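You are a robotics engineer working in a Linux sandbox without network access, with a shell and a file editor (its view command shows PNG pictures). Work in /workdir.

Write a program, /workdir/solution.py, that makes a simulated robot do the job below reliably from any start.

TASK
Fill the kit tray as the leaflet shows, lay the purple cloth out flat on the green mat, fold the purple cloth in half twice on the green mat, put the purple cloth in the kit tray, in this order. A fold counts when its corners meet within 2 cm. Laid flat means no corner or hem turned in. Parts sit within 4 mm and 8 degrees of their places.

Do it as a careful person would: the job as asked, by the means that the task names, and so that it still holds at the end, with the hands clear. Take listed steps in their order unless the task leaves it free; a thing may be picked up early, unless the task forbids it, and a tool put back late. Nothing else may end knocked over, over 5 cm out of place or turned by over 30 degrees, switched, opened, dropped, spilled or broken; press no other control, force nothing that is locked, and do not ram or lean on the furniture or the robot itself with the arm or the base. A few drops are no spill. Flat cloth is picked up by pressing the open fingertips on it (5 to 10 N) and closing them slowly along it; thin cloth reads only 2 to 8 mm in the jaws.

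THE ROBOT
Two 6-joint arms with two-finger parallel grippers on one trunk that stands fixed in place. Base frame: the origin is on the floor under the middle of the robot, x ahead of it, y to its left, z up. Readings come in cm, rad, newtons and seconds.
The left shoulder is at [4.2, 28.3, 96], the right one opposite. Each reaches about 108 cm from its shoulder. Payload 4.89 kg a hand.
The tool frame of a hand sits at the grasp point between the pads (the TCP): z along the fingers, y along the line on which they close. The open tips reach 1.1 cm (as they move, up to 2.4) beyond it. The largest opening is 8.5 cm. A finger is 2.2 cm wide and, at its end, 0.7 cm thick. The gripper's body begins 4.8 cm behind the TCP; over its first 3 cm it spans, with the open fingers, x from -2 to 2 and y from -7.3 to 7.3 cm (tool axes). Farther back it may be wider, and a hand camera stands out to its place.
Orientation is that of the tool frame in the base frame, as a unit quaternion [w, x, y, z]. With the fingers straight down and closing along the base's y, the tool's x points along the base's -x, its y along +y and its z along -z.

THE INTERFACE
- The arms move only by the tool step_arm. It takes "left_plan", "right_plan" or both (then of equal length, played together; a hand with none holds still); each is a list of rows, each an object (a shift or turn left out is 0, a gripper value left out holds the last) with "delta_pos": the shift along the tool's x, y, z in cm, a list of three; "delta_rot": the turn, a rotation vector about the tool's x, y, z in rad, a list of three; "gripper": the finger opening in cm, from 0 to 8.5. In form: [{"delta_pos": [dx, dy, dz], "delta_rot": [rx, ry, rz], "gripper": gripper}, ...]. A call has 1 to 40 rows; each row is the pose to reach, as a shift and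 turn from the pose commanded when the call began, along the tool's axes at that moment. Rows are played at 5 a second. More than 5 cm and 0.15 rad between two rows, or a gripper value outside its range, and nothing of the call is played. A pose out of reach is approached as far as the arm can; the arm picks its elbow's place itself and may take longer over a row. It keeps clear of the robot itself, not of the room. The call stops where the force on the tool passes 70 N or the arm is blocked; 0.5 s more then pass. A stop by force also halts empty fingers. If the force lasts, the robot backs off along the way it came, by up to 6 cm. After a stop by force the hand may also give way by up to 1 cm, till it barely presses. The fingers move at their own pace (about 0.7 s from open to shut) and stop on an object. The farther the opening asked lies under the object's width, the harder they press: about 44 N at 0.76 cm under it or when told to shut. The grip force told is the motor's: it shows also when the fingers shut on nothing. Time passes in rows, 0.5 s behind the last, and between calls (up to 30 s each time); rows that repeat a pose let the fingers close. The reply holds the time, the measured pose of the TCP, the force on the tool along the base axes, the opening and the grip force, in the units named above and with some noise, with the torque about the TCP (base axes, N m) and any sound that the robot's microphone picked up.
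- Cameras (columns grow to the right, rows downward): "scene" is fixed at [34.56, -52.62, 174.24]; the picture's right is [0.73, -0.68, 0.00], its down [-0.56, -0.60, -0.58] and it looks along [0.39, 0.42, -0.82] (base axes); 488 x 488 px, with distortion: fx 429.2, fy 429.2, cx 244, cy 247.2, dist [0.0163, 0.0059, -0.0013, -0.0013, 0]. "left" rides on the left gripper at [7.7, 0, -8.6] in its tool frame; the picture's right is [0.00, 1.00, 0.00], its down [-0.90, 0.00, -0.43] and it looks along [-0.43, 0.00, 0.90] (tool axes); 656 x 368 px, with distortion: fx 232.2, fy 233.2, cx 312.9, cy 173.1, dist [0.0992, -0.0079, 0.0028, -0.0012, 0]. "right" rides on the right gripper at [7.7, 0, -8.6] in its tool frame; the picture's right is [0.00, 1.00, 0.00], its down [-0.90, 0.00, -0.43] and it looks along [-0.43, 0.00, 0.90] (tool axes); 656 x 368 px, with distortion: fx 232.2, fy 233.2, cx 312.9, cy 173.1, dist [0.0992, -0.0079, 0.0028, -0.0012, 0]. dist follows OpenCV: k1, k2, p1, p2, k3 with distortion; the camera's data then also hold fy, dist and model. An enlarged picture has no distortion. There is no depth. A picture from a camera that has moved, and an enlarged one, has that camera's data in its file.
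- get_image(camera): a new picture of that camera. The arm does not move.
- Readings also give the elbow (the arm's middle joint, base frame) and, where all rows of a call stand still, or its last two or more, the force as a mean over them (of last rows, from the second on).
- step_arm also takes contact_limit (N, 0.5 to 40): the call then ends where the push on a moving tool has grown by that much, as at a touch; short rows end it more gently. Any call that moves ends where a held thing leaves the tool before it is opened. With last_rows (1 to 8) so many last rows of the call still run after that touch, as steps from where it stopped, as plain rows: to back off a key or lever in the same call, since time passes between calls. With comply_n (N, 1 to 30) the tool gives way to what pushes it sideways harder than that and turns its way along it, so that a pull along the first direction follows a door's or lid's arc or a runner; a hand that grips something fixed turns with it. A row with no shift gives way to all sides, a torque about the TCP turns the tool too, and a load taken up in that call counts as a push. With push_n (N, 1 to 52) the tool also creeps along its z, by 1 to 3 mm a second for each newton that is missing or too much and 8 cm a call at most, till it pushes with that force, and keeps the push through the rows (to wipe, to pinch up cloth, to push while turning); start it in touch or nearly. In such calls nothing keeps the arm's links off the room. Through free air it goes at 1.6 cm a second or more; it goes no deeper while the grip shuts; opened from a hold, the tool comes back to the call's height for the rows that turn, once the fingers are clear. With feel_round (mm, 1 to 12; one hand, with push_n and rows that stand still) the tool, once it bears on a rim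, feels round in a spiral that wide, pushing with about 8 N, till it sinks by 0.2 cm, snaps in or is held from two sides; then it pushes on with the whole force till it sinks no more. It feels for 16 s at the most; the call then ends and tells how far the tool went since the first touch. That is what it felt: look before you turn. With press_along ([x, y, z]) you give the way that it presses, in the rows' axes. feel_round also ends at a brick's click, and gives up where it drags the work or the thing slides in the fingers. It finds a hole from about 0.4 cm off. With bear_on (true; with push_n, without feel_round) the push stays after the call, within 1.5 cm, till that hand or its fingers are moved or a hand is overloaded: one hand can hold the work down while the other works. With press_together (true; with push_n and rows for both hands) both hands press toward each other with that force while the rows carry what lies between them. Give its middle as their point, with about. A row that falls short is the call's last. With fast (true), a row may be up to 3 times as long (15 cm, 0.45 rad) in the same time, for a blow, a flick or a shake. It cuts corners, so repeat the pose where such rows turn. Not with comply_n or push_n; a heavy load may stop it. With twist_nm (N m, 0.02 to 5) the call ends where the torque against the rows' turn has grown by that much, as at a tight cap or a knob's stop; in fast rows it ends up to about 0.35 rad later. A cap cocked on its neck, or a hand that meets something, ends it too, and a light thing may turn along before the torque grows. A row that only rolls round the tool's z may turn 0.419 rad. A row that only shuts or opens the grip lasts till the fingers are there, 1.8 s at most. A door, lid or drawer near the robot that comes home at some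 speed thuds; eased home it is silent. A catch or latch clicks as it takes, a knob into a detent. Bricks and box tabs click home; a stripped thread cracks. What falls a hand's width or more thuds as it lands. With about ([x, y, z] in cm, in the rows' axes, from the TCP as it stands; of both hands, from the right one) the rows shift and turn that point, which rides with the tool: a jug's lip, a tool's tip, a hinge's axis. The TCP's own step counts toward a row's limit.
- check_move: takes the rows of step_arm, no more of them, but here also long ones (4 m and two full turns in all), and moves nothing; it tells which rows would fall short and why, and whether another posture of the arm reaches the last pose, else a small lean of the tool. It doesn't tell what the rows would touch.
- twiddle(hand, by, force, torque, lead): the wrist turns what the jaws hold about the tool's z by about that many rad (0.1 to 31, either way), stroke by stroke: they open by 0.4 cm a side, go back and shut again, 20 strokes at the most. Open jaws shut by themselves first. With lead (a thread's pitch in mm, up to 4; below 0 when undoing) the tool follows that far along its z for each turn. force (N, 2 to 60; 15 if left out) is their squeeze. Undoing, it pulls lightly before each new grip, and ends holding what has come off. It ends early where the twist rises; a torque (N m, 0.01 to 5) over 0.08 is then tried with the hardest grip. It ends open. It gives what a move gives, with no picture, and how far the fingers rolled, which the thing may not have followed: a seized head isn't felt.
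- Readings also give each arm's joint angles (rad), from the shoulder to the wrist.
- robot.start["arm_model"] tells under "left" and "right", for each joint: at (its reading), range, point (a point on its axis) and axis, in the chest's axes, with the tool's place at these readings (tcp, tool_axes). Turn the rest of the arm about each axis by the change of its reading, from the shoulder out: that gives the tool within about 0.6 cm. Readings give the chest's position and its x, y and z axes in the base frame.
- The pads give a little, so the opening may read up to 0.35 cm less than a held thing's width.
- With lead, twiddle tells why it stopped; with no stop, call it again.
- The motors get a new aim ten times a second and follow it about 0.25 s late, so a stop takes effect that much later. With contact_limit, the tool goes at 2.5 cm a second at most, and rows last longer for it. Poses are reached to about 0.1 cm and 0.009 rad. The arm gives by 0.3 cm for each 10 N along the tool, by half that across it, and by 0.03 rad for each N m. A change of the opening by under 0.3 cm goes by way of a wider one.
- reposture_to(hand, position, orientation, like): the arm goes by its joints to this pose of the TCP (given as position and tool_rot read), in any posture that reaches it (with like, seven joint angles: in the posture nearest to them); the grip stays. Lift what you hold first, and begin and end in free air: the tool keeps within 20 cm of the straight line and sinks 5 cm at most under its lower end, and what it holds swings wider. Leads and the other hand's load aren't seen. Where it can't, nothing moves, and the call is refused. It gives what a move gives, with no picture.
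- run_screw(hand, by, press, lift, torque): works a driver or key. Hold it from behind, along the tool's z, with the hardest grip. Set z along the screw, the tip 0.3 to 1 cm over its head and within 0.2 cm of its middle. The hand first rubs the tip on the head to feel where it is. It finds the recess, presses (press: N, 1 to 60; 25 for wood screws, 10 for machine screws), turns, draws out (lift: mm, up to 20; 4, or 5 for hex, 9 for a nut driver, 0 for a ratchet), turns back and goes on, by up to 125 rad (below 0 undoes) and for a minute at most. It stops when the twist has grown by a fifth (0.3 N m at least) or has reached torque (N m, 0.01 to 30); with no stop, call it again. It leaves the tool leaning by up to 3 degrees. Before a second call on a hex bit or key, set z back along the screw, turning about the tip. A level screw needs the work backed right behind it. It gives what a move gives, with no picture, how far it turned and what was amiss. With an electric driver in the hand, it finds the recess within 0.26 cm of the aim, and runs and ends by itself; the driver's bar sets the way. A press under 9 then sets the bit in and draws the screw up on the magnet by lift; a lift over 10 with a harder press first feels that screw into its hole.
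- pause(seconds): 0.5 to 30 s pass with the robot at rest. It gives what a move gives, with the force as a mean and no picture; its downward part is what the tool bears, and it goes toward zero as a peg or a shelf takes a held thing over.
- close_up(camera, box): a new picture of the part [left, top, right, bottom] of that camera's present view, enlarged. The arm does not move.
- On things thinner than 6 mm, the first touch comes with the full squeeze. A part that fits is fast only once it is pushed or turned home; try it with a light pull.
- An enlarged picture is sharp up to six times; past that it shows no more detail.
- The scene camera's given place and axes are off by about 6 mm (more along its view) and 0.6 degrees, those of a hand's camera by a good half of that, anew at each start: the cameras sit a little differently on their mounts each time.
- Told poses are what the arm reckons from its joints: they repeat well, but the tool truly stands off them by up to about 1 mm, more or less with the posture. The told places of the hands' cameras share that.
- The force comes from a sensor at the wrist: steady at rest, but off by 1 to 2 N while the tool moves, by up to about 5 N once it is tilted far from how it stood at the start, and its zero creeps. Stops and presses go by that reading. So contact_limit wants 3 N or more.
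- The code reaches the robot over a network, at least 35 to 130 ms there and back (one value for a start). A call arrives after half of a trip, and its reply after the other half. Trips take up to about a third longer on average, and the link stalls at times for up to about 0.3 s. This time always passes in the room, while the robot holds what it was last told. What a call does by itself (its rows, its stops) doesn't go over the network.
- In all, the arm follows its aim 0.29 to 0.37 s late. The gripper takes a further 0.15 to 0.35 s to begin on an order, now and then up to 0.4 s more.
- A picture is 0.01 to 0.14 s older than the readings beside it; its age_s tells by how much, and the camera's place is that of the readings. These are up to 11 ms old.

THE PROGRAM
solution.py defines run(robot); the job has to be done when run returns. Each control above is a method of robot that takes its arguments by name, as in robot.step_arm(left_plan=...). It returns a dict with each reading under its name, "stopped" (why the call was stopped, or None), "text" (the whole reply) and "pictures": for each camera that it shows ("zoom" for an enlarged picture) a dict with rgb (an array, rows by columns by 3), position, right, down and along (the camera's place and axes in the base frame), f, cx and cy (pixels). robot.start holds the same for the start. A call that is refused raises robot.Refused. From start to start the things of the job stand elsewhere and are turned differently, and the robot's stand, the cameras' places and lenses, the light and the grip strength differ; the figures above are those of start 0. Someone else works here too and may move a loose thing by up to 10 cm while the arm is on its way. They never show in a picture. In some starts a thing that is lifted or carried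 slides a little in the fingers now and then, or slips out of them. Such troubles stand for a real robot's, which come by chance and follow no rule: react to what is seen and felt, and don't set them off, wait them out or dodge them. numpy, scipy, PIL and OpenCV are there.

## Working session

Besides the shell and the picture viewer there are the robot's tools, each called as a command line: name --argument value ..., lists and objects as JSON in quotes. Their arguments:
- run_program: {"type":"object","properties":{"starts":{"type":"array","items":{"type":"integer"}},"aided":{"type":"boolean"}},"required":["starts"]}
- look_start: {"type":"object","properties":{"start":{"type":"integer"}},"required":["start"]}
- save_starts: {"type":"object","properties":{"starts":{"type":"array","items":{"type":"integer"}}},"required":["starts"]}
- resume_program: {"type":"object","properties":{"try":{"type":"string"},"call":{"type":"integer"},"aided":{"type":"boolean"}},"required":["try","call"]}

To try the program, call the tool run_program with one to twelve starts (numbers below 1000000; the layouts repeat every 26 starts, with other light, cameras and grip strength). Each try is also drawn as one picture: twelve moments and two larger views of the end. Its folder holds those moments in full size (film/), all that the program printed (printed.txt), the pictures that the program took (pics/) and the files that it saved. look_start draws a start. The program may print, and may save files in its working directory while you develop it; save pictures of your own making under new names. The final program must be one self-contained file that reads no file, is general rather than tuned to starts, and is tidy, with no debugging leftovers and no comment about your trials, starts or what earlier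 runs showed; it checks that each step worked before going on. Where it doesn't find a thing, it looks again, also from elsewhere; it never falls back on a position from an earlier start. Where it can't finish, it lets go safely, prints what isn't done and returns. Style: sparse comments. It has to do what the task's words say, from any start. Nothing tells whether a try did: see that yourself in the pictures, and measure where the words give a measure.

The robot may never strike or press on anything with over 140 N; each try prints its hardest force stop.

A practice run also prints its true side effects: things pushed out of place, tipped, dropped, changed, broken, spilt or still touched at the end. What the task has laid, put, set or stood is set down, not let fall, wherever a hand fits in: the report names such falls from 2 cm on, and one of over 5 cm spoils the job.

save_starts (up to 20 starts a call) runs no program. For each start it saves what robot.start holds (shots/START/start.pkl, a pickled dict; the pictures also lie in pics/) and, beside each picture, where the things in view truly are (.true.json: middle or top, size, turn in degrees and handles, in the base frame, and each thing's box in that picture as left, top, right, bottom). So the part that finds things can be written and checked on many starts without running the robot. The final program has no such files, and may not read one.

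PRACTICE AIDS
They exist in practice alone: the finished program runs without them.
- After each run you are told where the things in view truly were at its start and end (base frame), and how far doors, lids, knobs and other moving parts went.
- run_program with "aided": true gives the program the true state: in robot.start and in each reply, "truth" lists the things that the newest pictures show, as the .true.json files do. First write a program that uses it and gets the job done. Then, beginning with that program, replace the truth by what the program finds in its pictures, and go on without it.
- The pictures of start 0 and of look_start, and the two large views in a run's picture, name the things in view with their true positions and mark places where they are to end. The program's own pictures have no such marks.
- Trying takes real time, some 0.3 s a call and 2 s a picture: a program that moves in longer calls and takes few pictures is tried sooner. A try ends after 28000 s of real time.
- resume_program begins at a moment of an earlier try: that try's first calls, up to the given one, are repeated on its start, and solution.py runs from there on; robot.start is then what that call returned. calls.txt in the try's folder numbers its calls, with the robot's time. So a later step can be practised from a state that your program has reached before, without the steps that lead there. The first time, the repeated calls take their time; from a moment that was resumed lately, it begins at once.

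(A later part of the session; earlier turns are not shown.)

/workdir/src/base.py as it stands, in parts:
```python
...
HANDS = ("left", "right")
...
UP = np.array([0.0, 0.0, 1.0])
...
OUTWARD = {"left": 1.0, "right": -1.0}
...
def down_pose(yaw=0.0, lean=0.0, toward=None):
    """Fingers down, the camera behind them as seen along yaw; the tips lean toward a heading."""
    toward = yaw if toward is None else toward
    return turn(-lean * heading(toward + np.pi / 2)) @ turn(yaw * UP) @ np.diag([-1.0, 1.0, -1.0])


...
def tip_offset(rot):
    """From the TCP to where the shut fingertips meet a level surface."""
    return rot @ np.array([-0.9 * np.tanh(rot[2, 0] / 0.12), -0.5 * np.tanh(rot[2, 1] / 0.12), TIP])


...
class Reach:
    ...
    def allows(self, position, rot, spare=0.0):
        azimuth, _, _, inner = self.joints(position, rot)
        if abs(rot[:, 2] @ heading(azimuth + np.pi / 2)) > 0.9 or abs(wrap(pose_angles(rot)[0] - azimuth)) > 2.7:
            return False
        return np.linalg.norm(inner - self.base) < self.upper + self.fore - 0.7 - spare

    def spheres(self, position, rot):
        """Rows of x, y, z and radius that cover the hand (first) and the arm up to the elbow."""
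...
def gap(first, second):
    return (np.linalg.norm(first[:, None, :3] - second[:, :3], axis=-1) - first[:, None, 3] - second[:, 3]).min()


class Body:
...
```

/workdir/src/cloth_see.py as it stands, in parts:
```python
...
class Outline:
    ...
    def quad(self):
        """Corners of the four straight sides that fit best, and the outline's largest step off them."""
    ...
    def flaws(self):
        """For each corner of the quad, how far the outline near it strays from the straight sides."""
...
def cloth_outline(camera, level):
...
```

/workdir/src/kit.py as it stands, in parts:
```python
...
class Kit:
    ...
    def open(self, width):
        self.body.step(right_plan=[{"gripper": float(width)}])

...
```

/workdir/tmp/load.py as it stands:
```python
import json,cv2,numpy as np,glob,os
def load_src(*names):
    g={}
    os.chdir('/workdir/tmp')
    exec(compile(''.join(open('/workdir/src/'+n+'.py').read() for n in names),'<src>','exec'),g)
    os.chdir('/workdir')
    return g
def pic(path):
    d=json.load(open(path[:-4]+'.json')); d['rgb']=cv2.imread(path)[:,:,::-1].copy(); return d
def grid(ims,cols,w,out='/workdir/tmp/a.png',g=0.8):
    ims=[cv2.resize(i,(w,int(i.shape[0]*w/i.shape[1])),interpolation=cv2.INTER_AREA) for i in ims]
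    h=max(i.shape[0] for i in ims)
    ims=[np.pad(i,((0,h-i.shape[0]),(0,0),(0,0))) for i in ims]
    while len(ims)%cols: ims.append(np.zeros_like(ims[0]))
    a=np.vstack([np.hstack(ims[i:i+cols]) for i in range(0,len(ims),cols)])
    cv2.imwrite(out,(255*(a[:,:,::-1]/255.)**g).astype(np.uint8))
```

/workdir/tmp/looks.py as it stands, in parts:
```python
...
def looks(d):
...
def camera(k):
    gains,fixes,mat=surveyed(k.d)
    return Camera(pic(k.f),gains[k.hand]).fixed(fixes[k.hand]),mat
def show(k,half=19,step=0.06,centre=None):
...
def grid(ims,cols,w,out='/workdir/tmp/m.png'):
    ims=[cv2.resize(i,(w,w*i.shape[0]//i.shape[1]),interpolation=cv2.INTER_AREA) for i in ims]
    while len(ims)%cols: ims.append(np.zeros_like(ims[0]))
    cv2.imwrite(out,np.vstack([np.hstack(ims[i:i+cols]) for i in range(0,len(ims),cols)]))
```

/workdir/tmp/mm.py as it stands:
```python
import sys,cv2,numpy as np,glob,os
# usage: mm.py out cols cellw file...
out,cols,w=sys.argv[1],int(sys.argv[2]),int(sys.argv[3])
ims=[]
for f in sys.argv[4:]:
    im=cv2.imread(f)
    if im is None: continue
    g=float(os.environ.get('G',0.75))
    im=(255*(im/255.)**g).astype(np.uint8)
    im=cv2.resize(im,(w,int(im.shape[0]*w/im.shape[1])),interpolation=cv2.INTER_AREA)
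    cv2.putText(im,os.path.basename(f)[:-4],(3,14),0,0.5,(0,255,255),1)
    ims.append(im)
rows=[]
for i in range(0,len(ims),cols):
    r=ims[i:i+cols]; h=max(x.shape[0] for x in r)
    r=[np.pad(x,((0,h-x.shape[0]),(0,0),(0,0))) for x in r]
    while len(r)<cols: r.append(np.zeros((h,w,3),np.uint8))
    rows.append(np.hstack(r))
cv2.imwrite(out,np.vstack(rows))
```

```bash
cd /workdir/tmp; cat > t23.py <<'E'
import sys,pickle; sys.path.insert(0,'/workdir/tmp')
from load import *
g=load_src('base','dbg','see','find','kit','cloth_see','cloth_act','fold'); globals().update(g)
st=pickle.load(open('shots/0/start.pkl','rb'))
class R: start=st
b=Body(R())
def pose(tip,yaw,lean,toward):
    rot=down_pose(yaw,lean,toward); return tip-tip_offset(rot),rot
for mx in (81.5,86.5):
  for my in (-3.5,6,16.5):
    for far in ('left','right'):
      near='right' if far=='left' else 'left'
      for yf in (0,np.pi):
        res=[]
        for lf in np.arange(-0.5,0.6,0.1):
          for ln in np.arange(0,0.9,0.05):
            x1=mx-20.5+18.5-2.5; x0=x1-10
            yaw_f=-OUTWARD[far]*(yf-0.001) if yf else 0
            P={far:pose(np.array([x1,my,74.2]),yaw_f,lf,0),near:pose(np.array([x0,my,74.2]),0,ln,0)}
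            if not all(b.reach[h].allows(P[h][0]+z*UP,P[h][1],0.5) for h in P for z in (0,18)): continue
            c=gap(*[b.reach[h].spheres(*P[h]) for h in HANDS])
            if c>1.0: res.append((round(max(abs(lf),ln),2),round(lf,2),round(ln,2),round(c,1))); break
        print(mx,my,'far',far,'yaw',round(yf,1),[tuple(map(float,r)) for r in sorted(res)[:2]])
E
cd /workdir; python3 tmp/t23.py
```

```text
81.5 -3.5 far left yaw 0 [(0.45, -0.1, 0.45, 1.5), (0.5, -0.0, 0.5, 1.5)]
81.5 -3.5 far left yaw 3.1 [(0.8, 0.3, 0.8, 1.4)]
81.5 -3.5 far right yaw 0 [(0.3, -0.3, 0.25, 1.4), (0.35, -0.2, 0.35, 1.3)]
81.5 -3.5 far right yaw 3.1 []
81.5 6 far left yaw 0 [(0.3, -0.3, 0.25, 1.4), (0.35, -0.2, 0.35, 1.3)]
81.5 6 far left yaw 3.1 []
81.5 6 far right yaw 0 [(0.45, -0.1, 0.45, 1.5), (0.5, -0.0, 0.5, 1.5)]
81.5 6 far right yaw 3.1 [(0.55, 0.1, 0.55, 1.9), (0.65, 0.2, 0.65, 1.7)]
81.5 16.5 far left yaw 0 [(0.3, -0.3, 0.25, 1.4), (0.35, -0.2, 0.35, 1.3)]
81.5 16.5 far left yaw 3.1 []
81.5 16.5 far right yaw 0 [(0.6, 0.2, 0.6, 1.4), (0.7, 0.3, 0.7, 1.5)]
81.5 16.5 far right yaw 3.1 [(0.55, 0.2, 0.55, 1.1), (0.7, 0.3, 0.7, 1.5)]
86.5 -3.5 far left yaw 0 [(0.55, 0.1, 0.55, 1.3), (0.65, 0.2, 0.65, 1.2)]
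86.5 -3.5 far left yaw 3.1 []
86.5 -3.5 far right yaw 0 [(0.45, -0.1, 0.45, 1.5), (0.5, -0.0, 0.5, 1.5)]
86.5 -3.5 far right yaw 3.1 []
86.5 6 far left yaw 0 [(0.45, -0.1, 0.45, 1.5), (0.5, -0.0, 0.5, 1.3)]
86.5 6 far left yaw 3.1 []
86.5 6 far right yaw 0 [(0.55, 0.1, 0.55, 1.6), (0.65, 0.2, 0.65, 1.4)]
86.5 6 far right yaw 3.1 [(0.8, 0.3, 0.8, 1.4)]
86.5 16.5 far left yaw 0 [(0.3, -0.3, 0.25, 1.4), (0.35, -0.2, 0.35, 1.3)]
86.5 16.5 far left yaw 3.1 []
86.5 16.5 far right yaw 0 [(0.85, 0.4, 0.85, 1.3)]
86.5 16.5 far right yaw 3.1 [(0.85, 0.4, 0.85, 1.3)]
```

```bash
cd /workdir/tmp; cat > t24.py <<'E'
from looks import *
ims=[]
for s in (1,3,4,8,9,12,15,25):
    ks=looks(f'/workdir/runs/038_start{s}')
    n=0
    for i,k in enumerate(ks):
        if k.open>=0.96:
            c,mat=camera(k); o=cloth_outline(c,74.3); q,off=o.quad()
            print(s,k.call,k.open,'top',round(k.top-74.2,1),'area',k.area,'sides',np.round(np.linalg.norm(q-np.roll(q,1,0),axis=1),1),'flaws',np.round(o.flaws(),2),'z',np.round(k.own[:,2]-74.2,1),'onmat',round(np.abs(o.points-mat.foot[:2]).max(),1))
            if s in (3,4,12,25) and n<3: ims.append(show(k,17,0.06,o.centre)); n+=1
print(len(ims))
grid(ims,4,450)
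E
python3 t24.py
```

```text
1 260 0.97 top 1.6 area 852 sides [29.4 29.1 29.2 29. ] flaws [1.11 0.21 0.3  0.48] z [0.1 1.6 0.8 0.1] onmat 16.1
1 270 0.99 top 1.2 area 859 sides [29.4 29.7 29.2 28.9] flaws [0.65 0.19 0.2  0.53] z [0.1 1.1 0.7 0.1] onmat 18.6
1 280 0.99 top 0.9 area 861 sides [29.1 29.8 29.1 29.1] flaws [0.34 0.13 0.15 0.59] z [-0.1  0.7  0.7  0.1] onmat 21.1
1 292 1.0 top 1.2 area 855 sides [29.4 29.3 28.9 29.2] flaws [0.16 0.23 0.56 0.5 ] z [0.1 1.  0.9 0.1] onmat 15.8
1 459 0.96 top 1.4 area 843 sides [29.5 28.8 28.9 29. ] flaws [0.18 0.21 0.39 0.92] z [0.1 0.7 0.2 0.1] onmat 15.4
1 469 0.97 top 1.1 area 846 sides [29.5 28.9 28.6 29.2] flaws [0.18 0.19 0.42 0.32] z [0.1 0.7 0.2 0.1] onmat 16.9
3 339 0.98 top 1.1 area 837 sides [29.  29.2 28.5 29.5] flaws [0.28 1.71 0.38 0.22] z [0.1 0.1 0.8 0.1] onmat 16.3
3 350 0.98 top 0.9 area 860 sides [29.4 29.5 29.3 29.5] flaws [0.14 1.32 0.4  0.27] z [0.1 0.1 0.7 0.1] onmat 17.9
3 361 1.0 top 0.8 area 858 sides [29.3 29.6 29.2 29.4] flaws [0.22 1.29 0.44 0.22] z [-0.1  0.1  0.7  0.1] onmat 20.1
3 372 0.99 top 0.8 area 852 sides [29.1 29.4 29.4 29.2] flaws [0.19 1.54 0.49 0.21] z [-0.1  0.1  0.5 -0.1] onmat 22.3
4 292 0.96 top 1.8 area 838 sides [29.6 28.7 29.1 29. ] flaws [1.07 0.41 1.25 0.48] z [0.5 0.8 0.4 0.1] onmat 15.1
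4 303 0.98 top 0.9 area 862 sides [29.  29.8 29.9 29.1] flaws [0.22 0.42 0.44 1.08] z [0.5 0.8 0.4 0.1] onmat 15.9
4 313 1.0 top 0.9 area 869 sides [29.5 29.3 29.7 29.7] flaws [0.33 0.28 0.56 0.92] z [0.5 0.7 0.4 0.1] onmat 16.4
4 323 0.98 top 0.9 area 869 sides [29.7 29.5 29.3 29.6] flaws [0.91 0.36 0.22 0.46] z [0.5 0.7 0.4 0.1] onmat 18.6
4 378 0.99 top 0.8 area 854 sides [29.1 29.2 29.2 29.5] flaws [0.24 0.21 0.26 0.9 ] z [0.1 0.7 0.3 0.1] onmat 15.8
4 388 1.0 top 0.9 area 864 sides [29.9 29.1 29.2 29.5] flaws [0.33 0.17 0.42 0.92] z [0.1 0.7 0.4 0.1] onmat 17.7
4 398 0.99 top 0.9 area 864 sides [29.5 29.9 29.1 29.2] flaws [0.92 0.32 0.17 0.42] z [0.  0.6 0.2 0.1] onmat 20.1
4 409 0.98 top 0.9 area 847 sides [29.2 29.3 28.8 29.2] flaws [0.23 0.31 0.34 0.86] z [0.1 0.7 0.4 0.1] onmat 16.3
4 419 0.99 top 1.0 area 864 sides [29.9 29.3 29.1 29.5] flaws [0.23 0.22 0.34 0.93] z [0.1 0.7 0.4 0.1] onmat 18.5
8 550 0.98 top 1.6 area 859 sides [28.5 29.6 29.7 29.3] flaws [0.49 0.43 0.65 0.21] z [0.1 1.6 0.7 0.5] onmat 15.7
8 554 0.98 top 1.6 area 859 sides [28.6 29.6 29.7 29.4] flaws [0.45 0.34 0.6  0.17] z [0.1 1.6 0.7 0.5] onmat 15.8
8 558 0.98 top 1.6 area 860 sides [28.6 29.6 29.8 29.4] flaws [0.49 0.36 0.69 0.19] z [0.1 1.6 0.7 0.5] onmat 15.8
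8 562 0.98 top 1.6 area 859 sides [28.6 29.6 29.7 29.3] flaws [0.47 0.39 0.66 0.2 ] z [0.1 1.6 0.7 0.5] onmat 15.7
9 332 0.99 top 2.0 area 854 sides [29.  28.7 29.3 29.7] flaws [0.26 0.45 0.28 0.36] z [0.3 2.  0.5 0.1] onmat 17.7
9 344 0.96 top 1.9 area 835 sides [29.4 28.  28.6 29.3] flaws [0.24 0.53 0.35 0.22] z [0.3 1.9 0.5 0.1] onmat 16.1
9 355 0.98 top 1.9 area 843 sides [28.6 29.  28.8 29.6] flaws [0.37 0.4  0.38 0.72] z [ 0.5  1.9  0.3 -0.1] onmat 25.3
9 367 0.96 top 1.9 area 852 sides [29.2 29.  29.4 28.7] flaws [0.47 0.37 0.48 0.22] z [0.3 1.9 0.6 0.1] onmat 15.7
12 281 0.97 top 1.3 area 841 sides [29.5 29.  28.6 28.7] flaws [0.34 0.37 0.61 0.35] z [0.1 1.3 0.1 0.1] onmat 16.3
12 294 1.0 top 1.4 area 866 sides [29.3 29.4 29.2 29.4] flaws [0.27 0.22 0.69 0.37] z [0.1 1.4 0.1 0.1] onmat 17.6
12 298 1.0 top 1.4 area 865 sides [29.3 29.4 29.2 29.3] flaws [0.29 0.25 0.7  0.38] z [0.1 1.4 0.1 0.1] onmat 17.6
12 302 1.0 top 1.4 area 865 sides [29.3 29.4 29.2 29.4] flaws [0.26 0.25 0.72 0.39] z [0.1 1.4 0.1 0.1] onmat 17.6
12 464 0.97 top 0.9 area 843 sides [29.1 29.  29.  28.7] flaws [0.34 0.3  0.7  0.45] z [0.1 0.1 0.5 0.5] onmat 16.7
12 477 0.98 top 0.8 area 851 sides [28.9 29.3 29.2 28.8] flaws [0.3  0.29 0.74 0.59] z [0.1 0.1 0.4 0.5] onmat 17.6
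12 481 0.98 top 0.8 area 851 sides [28.9 29.3 29.2 28.9] flaws [0.26 0.26 0.73 0.54] z [0.1 0.1 0.4 0.5] onmat 17.7
12 485 0.98 top 0.8 area 851 sides [28.9 29.3 29.2 28.9] flaws [0.3  0.27 0.74 0.59] z [0.1 0.1 0.4 0.5] onmat 17.7
15 244 0.98 top 1.5 area 851 sides [29.7 29.5 28.8 29.1] flaws [0.16 1.55 0.19 0.44] z [ 0.1  0.3 -0.1 -0.1] onmat 24.7
15 255 0.97 top 1.6 area 851 sides [29.7 28.8 29.3 29.3] flaws [1.68 0.27 0.26 0.17] z [0.1 0.3 0.2 0.1] onmat 15.0
15 265 1.0 top 0.8 area 864 sides [29.8 29.6 28.9 29.3] flaws [0.24 0.2  0.31 0.07] z [0.1 0.3 0.2 0.1] onmat 17.5
25 391 0.97 top 1.5 area 854 sides [29.3 29.1 29.5 29.4] flaws [0.35 0.19 0.63 0.27] z [0.6 1.4 0.2 1.5] onmat 16.1
25 415 0.98 top 1.5 area 855 sides [29.3 29.5 29.4 29.3] flaws [0.16 0.68 0.32 0.38] z [0.6 1.4 0.2 1.5] onmat 15.7
25 425 1.0 top 1.4 area 868 sides [29.7 29.7 29.8 29.1] flaws [0.17 0.56 0.42 0.42] z [0.6 1.4 0.1 1.4] onmat 17.0
25 429 1.0 top 1.4 area 868 sides [29.6 29.7 29.8 29.2] flaws [0.15 0.55 0.4  0.38] z [0.6 1.4 0.1 1.4] onmat 16.9
25 433 1.0 top 1.4 area 869 sides [29.7 29.7 29.8 29.2] flaws [0.16 0.58 0.4  0.42] z [0.6 1.4 0.1 1.4] onmat 16.9
12
```

View /workdir/tmp/m.png

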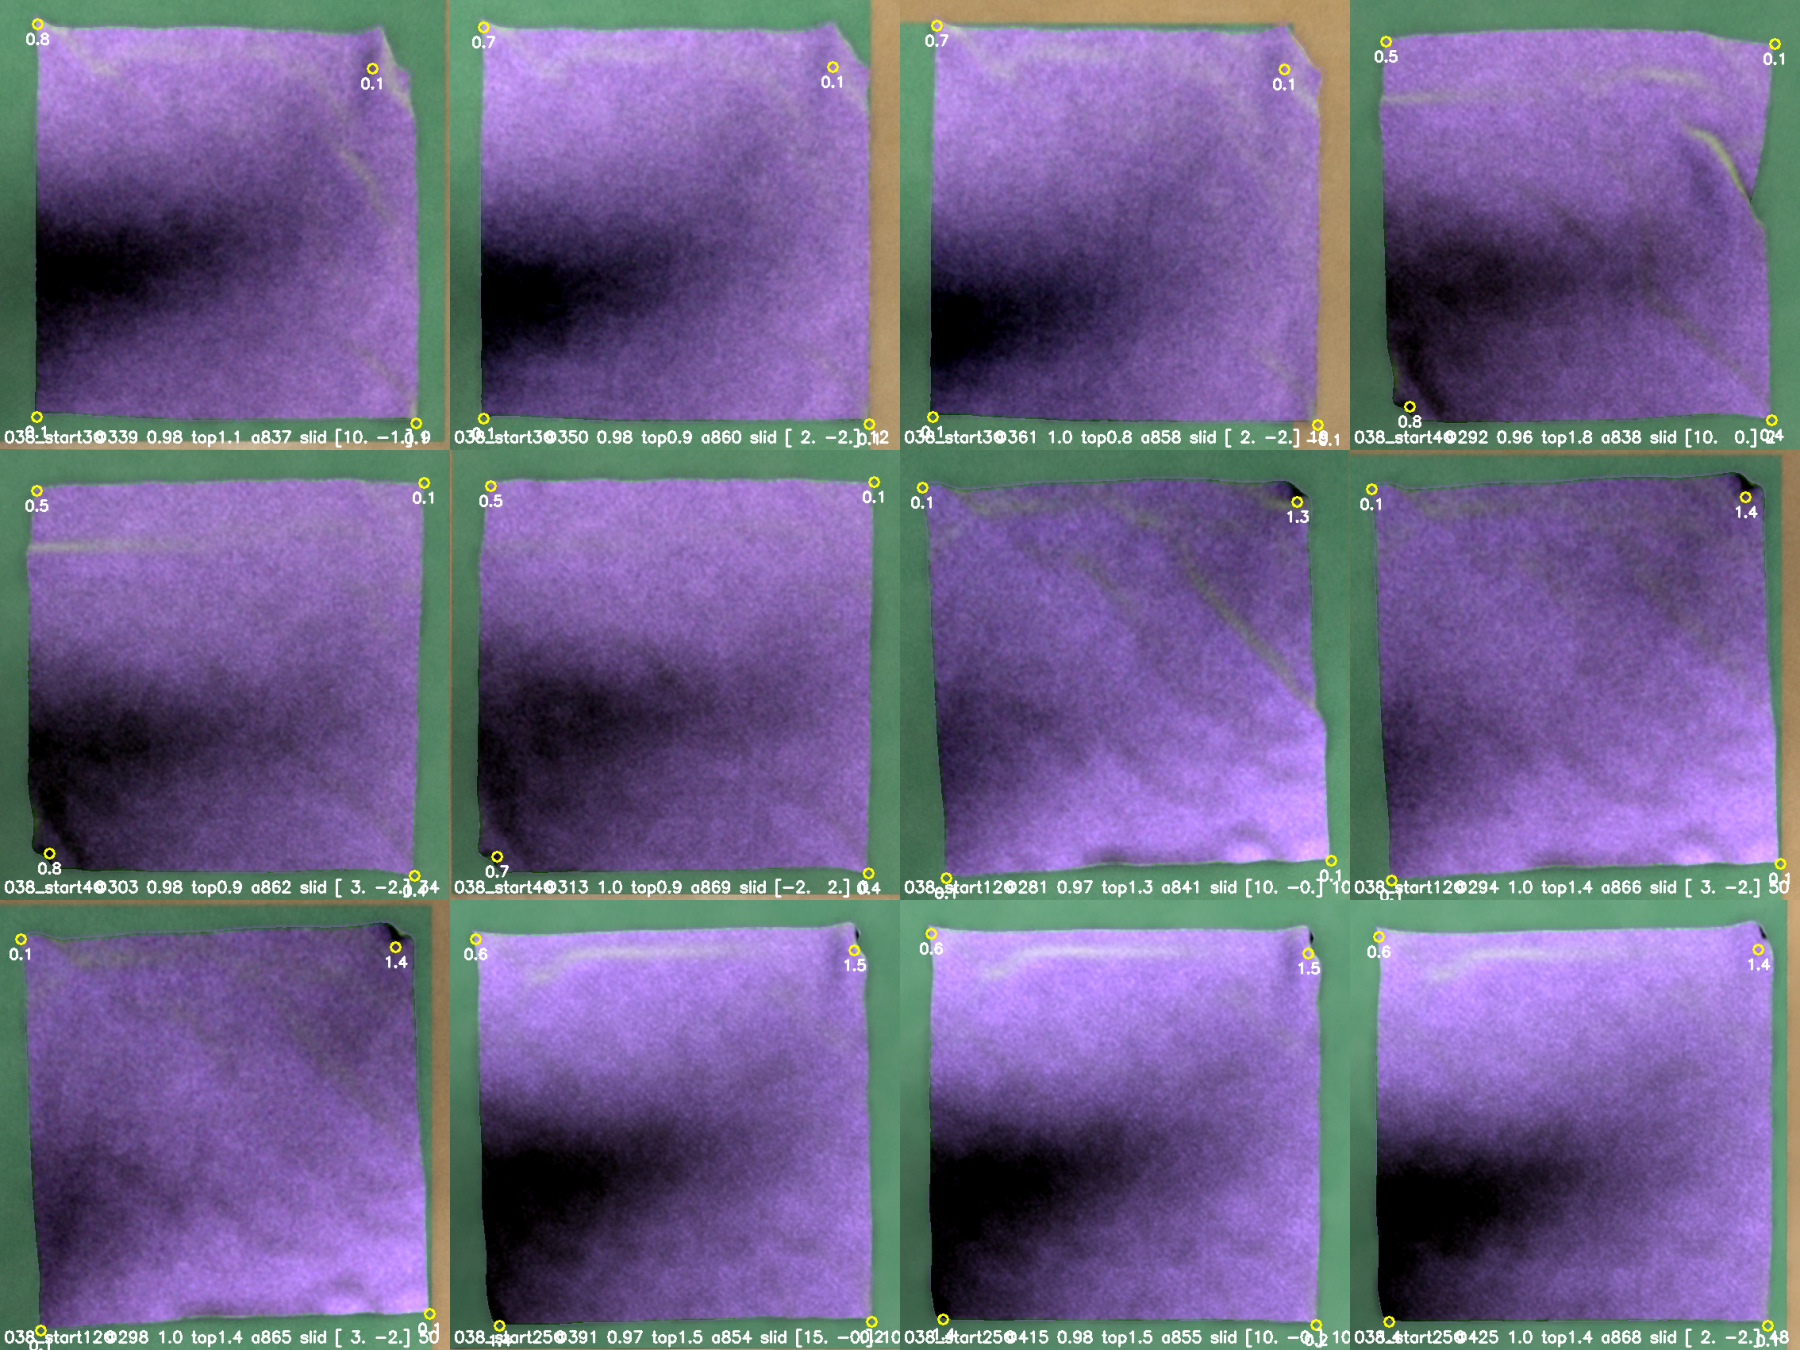

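```bash
cd /workdir; ls runs/038_start4 | head -40 | tr '\n' ' '; echo; cat runs/038_start4/printed.txt | head; for s in 1 3 4 8 12 25; do echo "== $s"; grep -n -B7 "\] set down \[['\]]" runs/038_start$s/log.txt | grep -v -e torque -e 'pair' -e '] look' | cut -c1-230; done; grep -h '\] pinched' runs/03[78]_*/log.txt | grep -o ' o[0-9.]* g[0-9.]*' | awk '{o=substr($1,2)+0; b=int(o*50)/50; c[b]++} END{for(k in c) print k,c[k]}' | sort -n | tr '\n' ';'
```

```text
calls.txt film film.png log.txt pics printed.txt solution.py state.pkl survey.pkl v01_one.png v02_two+.png v03_one.png v04_two+.png v05_two-.png v06_two+.png v07_two-.png v08_slide.png v09_two+.png v10_slide.png v11_slide.png v12_slide.png v13_two+.png v14_two+.png v15_one.png 
stuck the purple cloth is not folded and in the tray
== 1
== 3
== 4
== 8
== 12
== 25
0 89;0.06 2;0.08 7;0.1 5;0.12 8;0.14 5;0.16 23;0.18 31;0.2 73;0.22 103;0.24 124;0.26 19;0.28 83;0.3 15;0.32 55;0.34 9;0.36 40;0.38 1;0.4 22;0.42 2;0.44 10;0.46 2;0.48 2;0.52 2;0.56 6;0.6 4;0.64 1;0.66 1;0.68 1;0.72 3;0.78 1;0.82 1;0.84 3;0.88 1;0.92 1;0.94 1;0.96 2;1.04 2;1.08 2;1.24 1;
```

```bash
cd /workdir; for s in 1 3 4 8 12 25; do echo "== $s"; grep -n -B6 -E "\] set down \[('|\])" runs/038_start$s/log.txt | grep -v -e torque -e 'pair' -e '] look' | sed -E 's/ F\[[^]]*\]//g' | cut -c1-200; done
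```

```text
== 1
75-   scan tray at [80.51, -49.5, 73.94] yaw 103.1 tilt 0.0 score 0.88 | err [0.41, -0.2, -0.06] true tilt 0 yaw err 0.1
76-[  441|  279] locate tray at [80.14, -49.28, 73.94] yaw 102.8 tilt 0.0 support 0.94 | err [0.04, 0.02, -0.06] true tilt 0 yaw err -0.2 
79-[  488|  297] pinched [[65.0, 0.0]]  | l p[86.6, 27.0, 78.3] o0.11 g22.4
80-[  518|  304] carry | STOP row 31 (left hand): the held thing left the tool | l p[78.6, 3.4, 94.4] o0.0 g12.5 | r p[56.0, -37.9, 104.0] o8.51 g0.1
81:[  518|  304] set down [] | STOP row 31 (left hand): the held thing left the tool | l p[78.6, 3.4, 94.4] o0.0 g12.5 | r p[56.0, -37.9, 104.0] o8.51 g0.1
== 3
182-[ 1901|  723] pinched [[-47.0, 0.0], [42.0, 0.0]]  | l p[74.5, 6.8, 78.4] o0.07 g26.0 | r p[73.8, -17.7, 78.4] o0.25 g26.0
184-[ 1948|  736] pinched [[-47.0, 0.0]]  | l p[75.0, 6.5, 78.5] o0.11 g12.1
185-[ 1968|  741] carry | STOP row 5 (right hand): touch | l p[71.7, 14.5, 108.5] o0.11 g12.3 | r p[71.6, -11.3, 108.5] o0.25 g25.7
186-[ 1968|  741] taut 25.0 [[70.1, -14.2, 106.0], [70.6, 13.8, 101.5], [73.1, 15.9, 80.9], [71.6, -10.9, 82.2]] | STOP row 5 (right hand): touch
187-[ 1973|  742] carry | STOP row 2 (left hand): the held thing left the tool | l p[71.6, 14.5, 108.9] o0.0 g4.7 | r p[71.6, -11.4, 108.8] o0.25 g25.2
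188:[ 1973|  742] set down ['right'] | STOP row 2 (left hand): the held thing left the tool | l p[71.6, 14.5, 108.9] o0.0 g4.7 | r p[71.6, -11.4, 108.8] o0.25 g25.2
== 4
201-[ 2110|  787] pinched [[-45.0, 14.0], [-125.0, 0.0]]  | l p[91.2, -3.9, 78.5] o0.32 g5.6 | r p[65.6, -2.7, 78.5] o0.24 g21.2
202-[ 2142|  794] carry | STOP row 4 (right hand): touch | l p[71.4, 19.7, 108.5] o0.08 g0.8 | r p[71.4, -6.9, 108.5] o0.24 g21.2
203:[ 2142|  794] set down ['right'] | STOP row 4 (right hand): touch | l p[71.4, 19.7, 108.5] o0.08 g0.8 | r p[71.4, -6.9, 108.5] o0.24 g21.2
== 8
76-   scan tray at [85.28, -49.43, 73.98] yaw 103.1 tilt 0.0 score 0.88 | err [0.28, -0.03, -0.02] true tilt 0 yaw err -0.9
77-[  414|  247] locate tray at [85.0, -49.25, 73.98] yaw 104.2 tilt 0.0 support 0.89 | err [-0.0, 0.15, -0.02] true tilt 0 yaw err 0.2 
80-[  465|  267] pinched [[76.0, 0.0]]  | l p[92.0, 26.3, 78.2] o0.12 g29.8
81-[  495|  273] carry | STOP row 29 (left hand): the held thing left the tool | l p[83.4, -1.8, 101.0] o0.0 g24.1 | r p[55.9, -38.0, 104.1] o8.48 g0.1
82:[  495|  273] set down [] | STOP row 29 (left hand): the held thing left the tool | l p[83.4, -1.8, 101.0] o0.0 g24.1 | r p[55.9, -38.0, 104.1] o8.48 g0.1
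== 12
146-[ 1321|  537] pinched [[-43.0, 0.0], [46.0, 0.0]]  | l p[74.5, 21.3, 78.5] o0.12 g33.4 | r p[75.6, -3.9, 78.3] o0.24 g26.5
147-[ 1340|  541] carry | STOP row 4 (left hand): touch | l p[76.6, 24.4, 108.4] o0.12 g33.2 | r p[76.6, -1.2, 108.3] o0.24 g26.1
148-[ 1340|  541] taut 24.8 [[74.0, -3.1, 106.6], [80.8, -2.6, 83.0], [72.6, 23.6, 79.3], [74.1, 25.4, 105.8]] | STOP row 4 (left hand): touch
149:[ 1363|  547] set down ['right']  | l p[70.9, 24.1, 79.4] o0.04 g32.6 | r p[70.8, -1.0, 79.4] o0.24 g26.3
--
237-[ 2522|  904] pinched [[-43.0, 0.0], [49.0, 0.0]]  | l p[73.3, 21.2, 78.4] o0.2 g32.8 | r p[74.7, -4.2, 78.3] o0.2 g31.1
238-[ 2542|  908] carry | STOP row 3 (left hand): touch | l p[76.5, 24.5, 108.4] o0.16 g33.3 | r p[76.5, -1.2, 108.3] o0.2 g31.0
239-[ 2542|  908] taut 25.0 [[76.9, 24.6, 79.3], [75.8, -0.3, 82.2], [74.8, -2.9, 107.3], [74.0, 25.6, 105.8]] | STOP row 3 (left hand): touch
240:[ 2565|  914] set down ['right']  | l p[70.9, 24.1, 79.4] o0.08 g32.9 | r p[70.9, -1.1, 79.5] o0.2 g31.5
== 25
103-[  673|  340] pinched [[-59.0, 0.0], [4.0, 12.0]]  | l p[82.2, 39.8, 78.4] o0.44 g4.5 | r p[82.2, 15.4, 78.6] o0.36 g32.6
104-[  701|  344] carry | STOP row 3 (left hand): touch | l p[76.7, 23.8, 108.7] o0.31 g0.0 | r p[76.6, -0.9, 108.8] o0.36 g32.7
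105-[  701|  344] taut 23.8 [[75.7, -12.7, 105.6], [75.5, -1.0, 106.6], [70.7, -8.8, 82.4], [72.3, -17.4, 81.0]] | STOP row 3 (left hand): touch
106:[  743|  351] set down ['right']  | l p[70.9, 23.4, 79.8] o0.0 g26.7 | r p[70.8, -0.3, 79.7] o0.36 g32.8
--
212-[ 2450|  801] pinched [[-44.0, 0.0], [43.0, 0.0]]  | l p[74.9, 22.0, 78.6] o0.13 g33.0 | r p[74.7, -3.0, 78.4] o0.23 g28.5
213-[ 2470|  805] carry | STOP row 4 (left hand): touch | l p[76.7, 24.2, 108.7] o0.08 g32.5 | r p[76.6, -1.3, 108.8] o0.23 g29.4
214:[ 2470|  805] set down ['right'] | STOP row 4 (left hand): touch | l p[76.7, 24.2, 108.7] o0.08 g32.5 | r p[76.6, -1.3, 108.8] o0.23 g29.4
```

```bash
cd /workdir; tail -12 runs/038_start4/log.txt | sed -E 's/ F\[[^]]*\]//g' | cut -c1-220; tail -32 runs/038_start4/calls.txt | cut -c1-150; ls runs/038_start4/film; ls runs/038_start4/pics | tail -5;  python3 tmp/mm.py tmp/m.png 3 500 $(ls runs/038_start4/film/* | tail -4) $(ls runs/038_start4/pics/*.png | tail -2)
```

```text
   torque [([0.16, 0.154, 0.015], [0.9, 0.2, -6.3])]
[ 2453|  868] pinched [[5.0, 5.0]]  | r p[95.5, -21.9, 78.3] o0.0 g17.1
[ 2494|  878] look [[71.9, -9.7, 90.1], [59.9, -12.4, 81.5], [69.2, -7.1, 91.7], [69.0, -9.4, 113.5]] 0.18 116.1 area 688 off 4.27 sides [9.47, 52.98, 23.81, 38.51] flaws [1.89, 2.83, 4.2, 3.77] 
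   pair 0.31 [0.   0.23] [ 87. -11.] [67. -3.] 0.48
   pair 0.31 [0. 0.] [ 87. -11.] [71. -6.] 1.1
   pair -2.05 [0.   0.44] [ 64. -16.] [ 99. -36.] 1.03
   torque [([0.161, 0.016, 0.005], [1.7, -0.4, -6.4])]
[ 2540|  894] pinched [[-24.0, 2.0]]  | r p[96.9, -35.1, 78.5] o0.0 g16.6
   torque [([-0.025, 0.043, 0.001], [0.9, 0.7, -6.7])]
[ 2569|  907] pinched [[-24.0, 2.0]]  | r p[96.4, -34.7, 78.5] o0.0 g17.1
   torque [([-0.059, 0.091, -0.028], [1.5, -1.3, -6.5])]
[ 2598|  918] pinched [[-24.0, 2.0]]  | r p[95.4, -34.4, 78.5] o0.0 g16.3
463 868.5 s step_arm
464 870.0 s step_arm
465 871.4 s step_arm
466 872.6 s step_arm
467 875.6 s step_arm
468 878.5 s step_arm
469 878.6 s get_image
470 878.8 s close_up
471 882.6 s step_arm
472 885.7 s step_arm
473 886.9 s step_arm
474 888.3 s step_arm
475 889.6 s step_arm
476 891.6 s step_arm
477 893.2 s step_arm
478 894.4 s step_arm
479 895.5 s step_arm
480 896.7 s step_arm
481 898.0 s step_arm
482 899.4 s step_arm
483 904.2 s step_arm
484 905.6 s step_arm
485 906.7 s step_arm
486 907.9 s step_arm
487 909.1 s step_arm
488 910.5 s step_arm
489 911.8 s step_arm
490 915.8 s step_arm
491 917.2 s step_arm
492 918.3 s step_arm
493 919.9 s step_arm
494 921.3 s step_arm
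00_0s.png
01_42s.png
02_72s.png
03_108s.png
04_152s.png
05_213s.png
06_274s.png
07_390s.png
08_544s.png
09_708s.png
10_787s.png
11_921s.png
492_zoom.png
522_left.json
522_left.png
523_zoom.json
523_zoom.png
```

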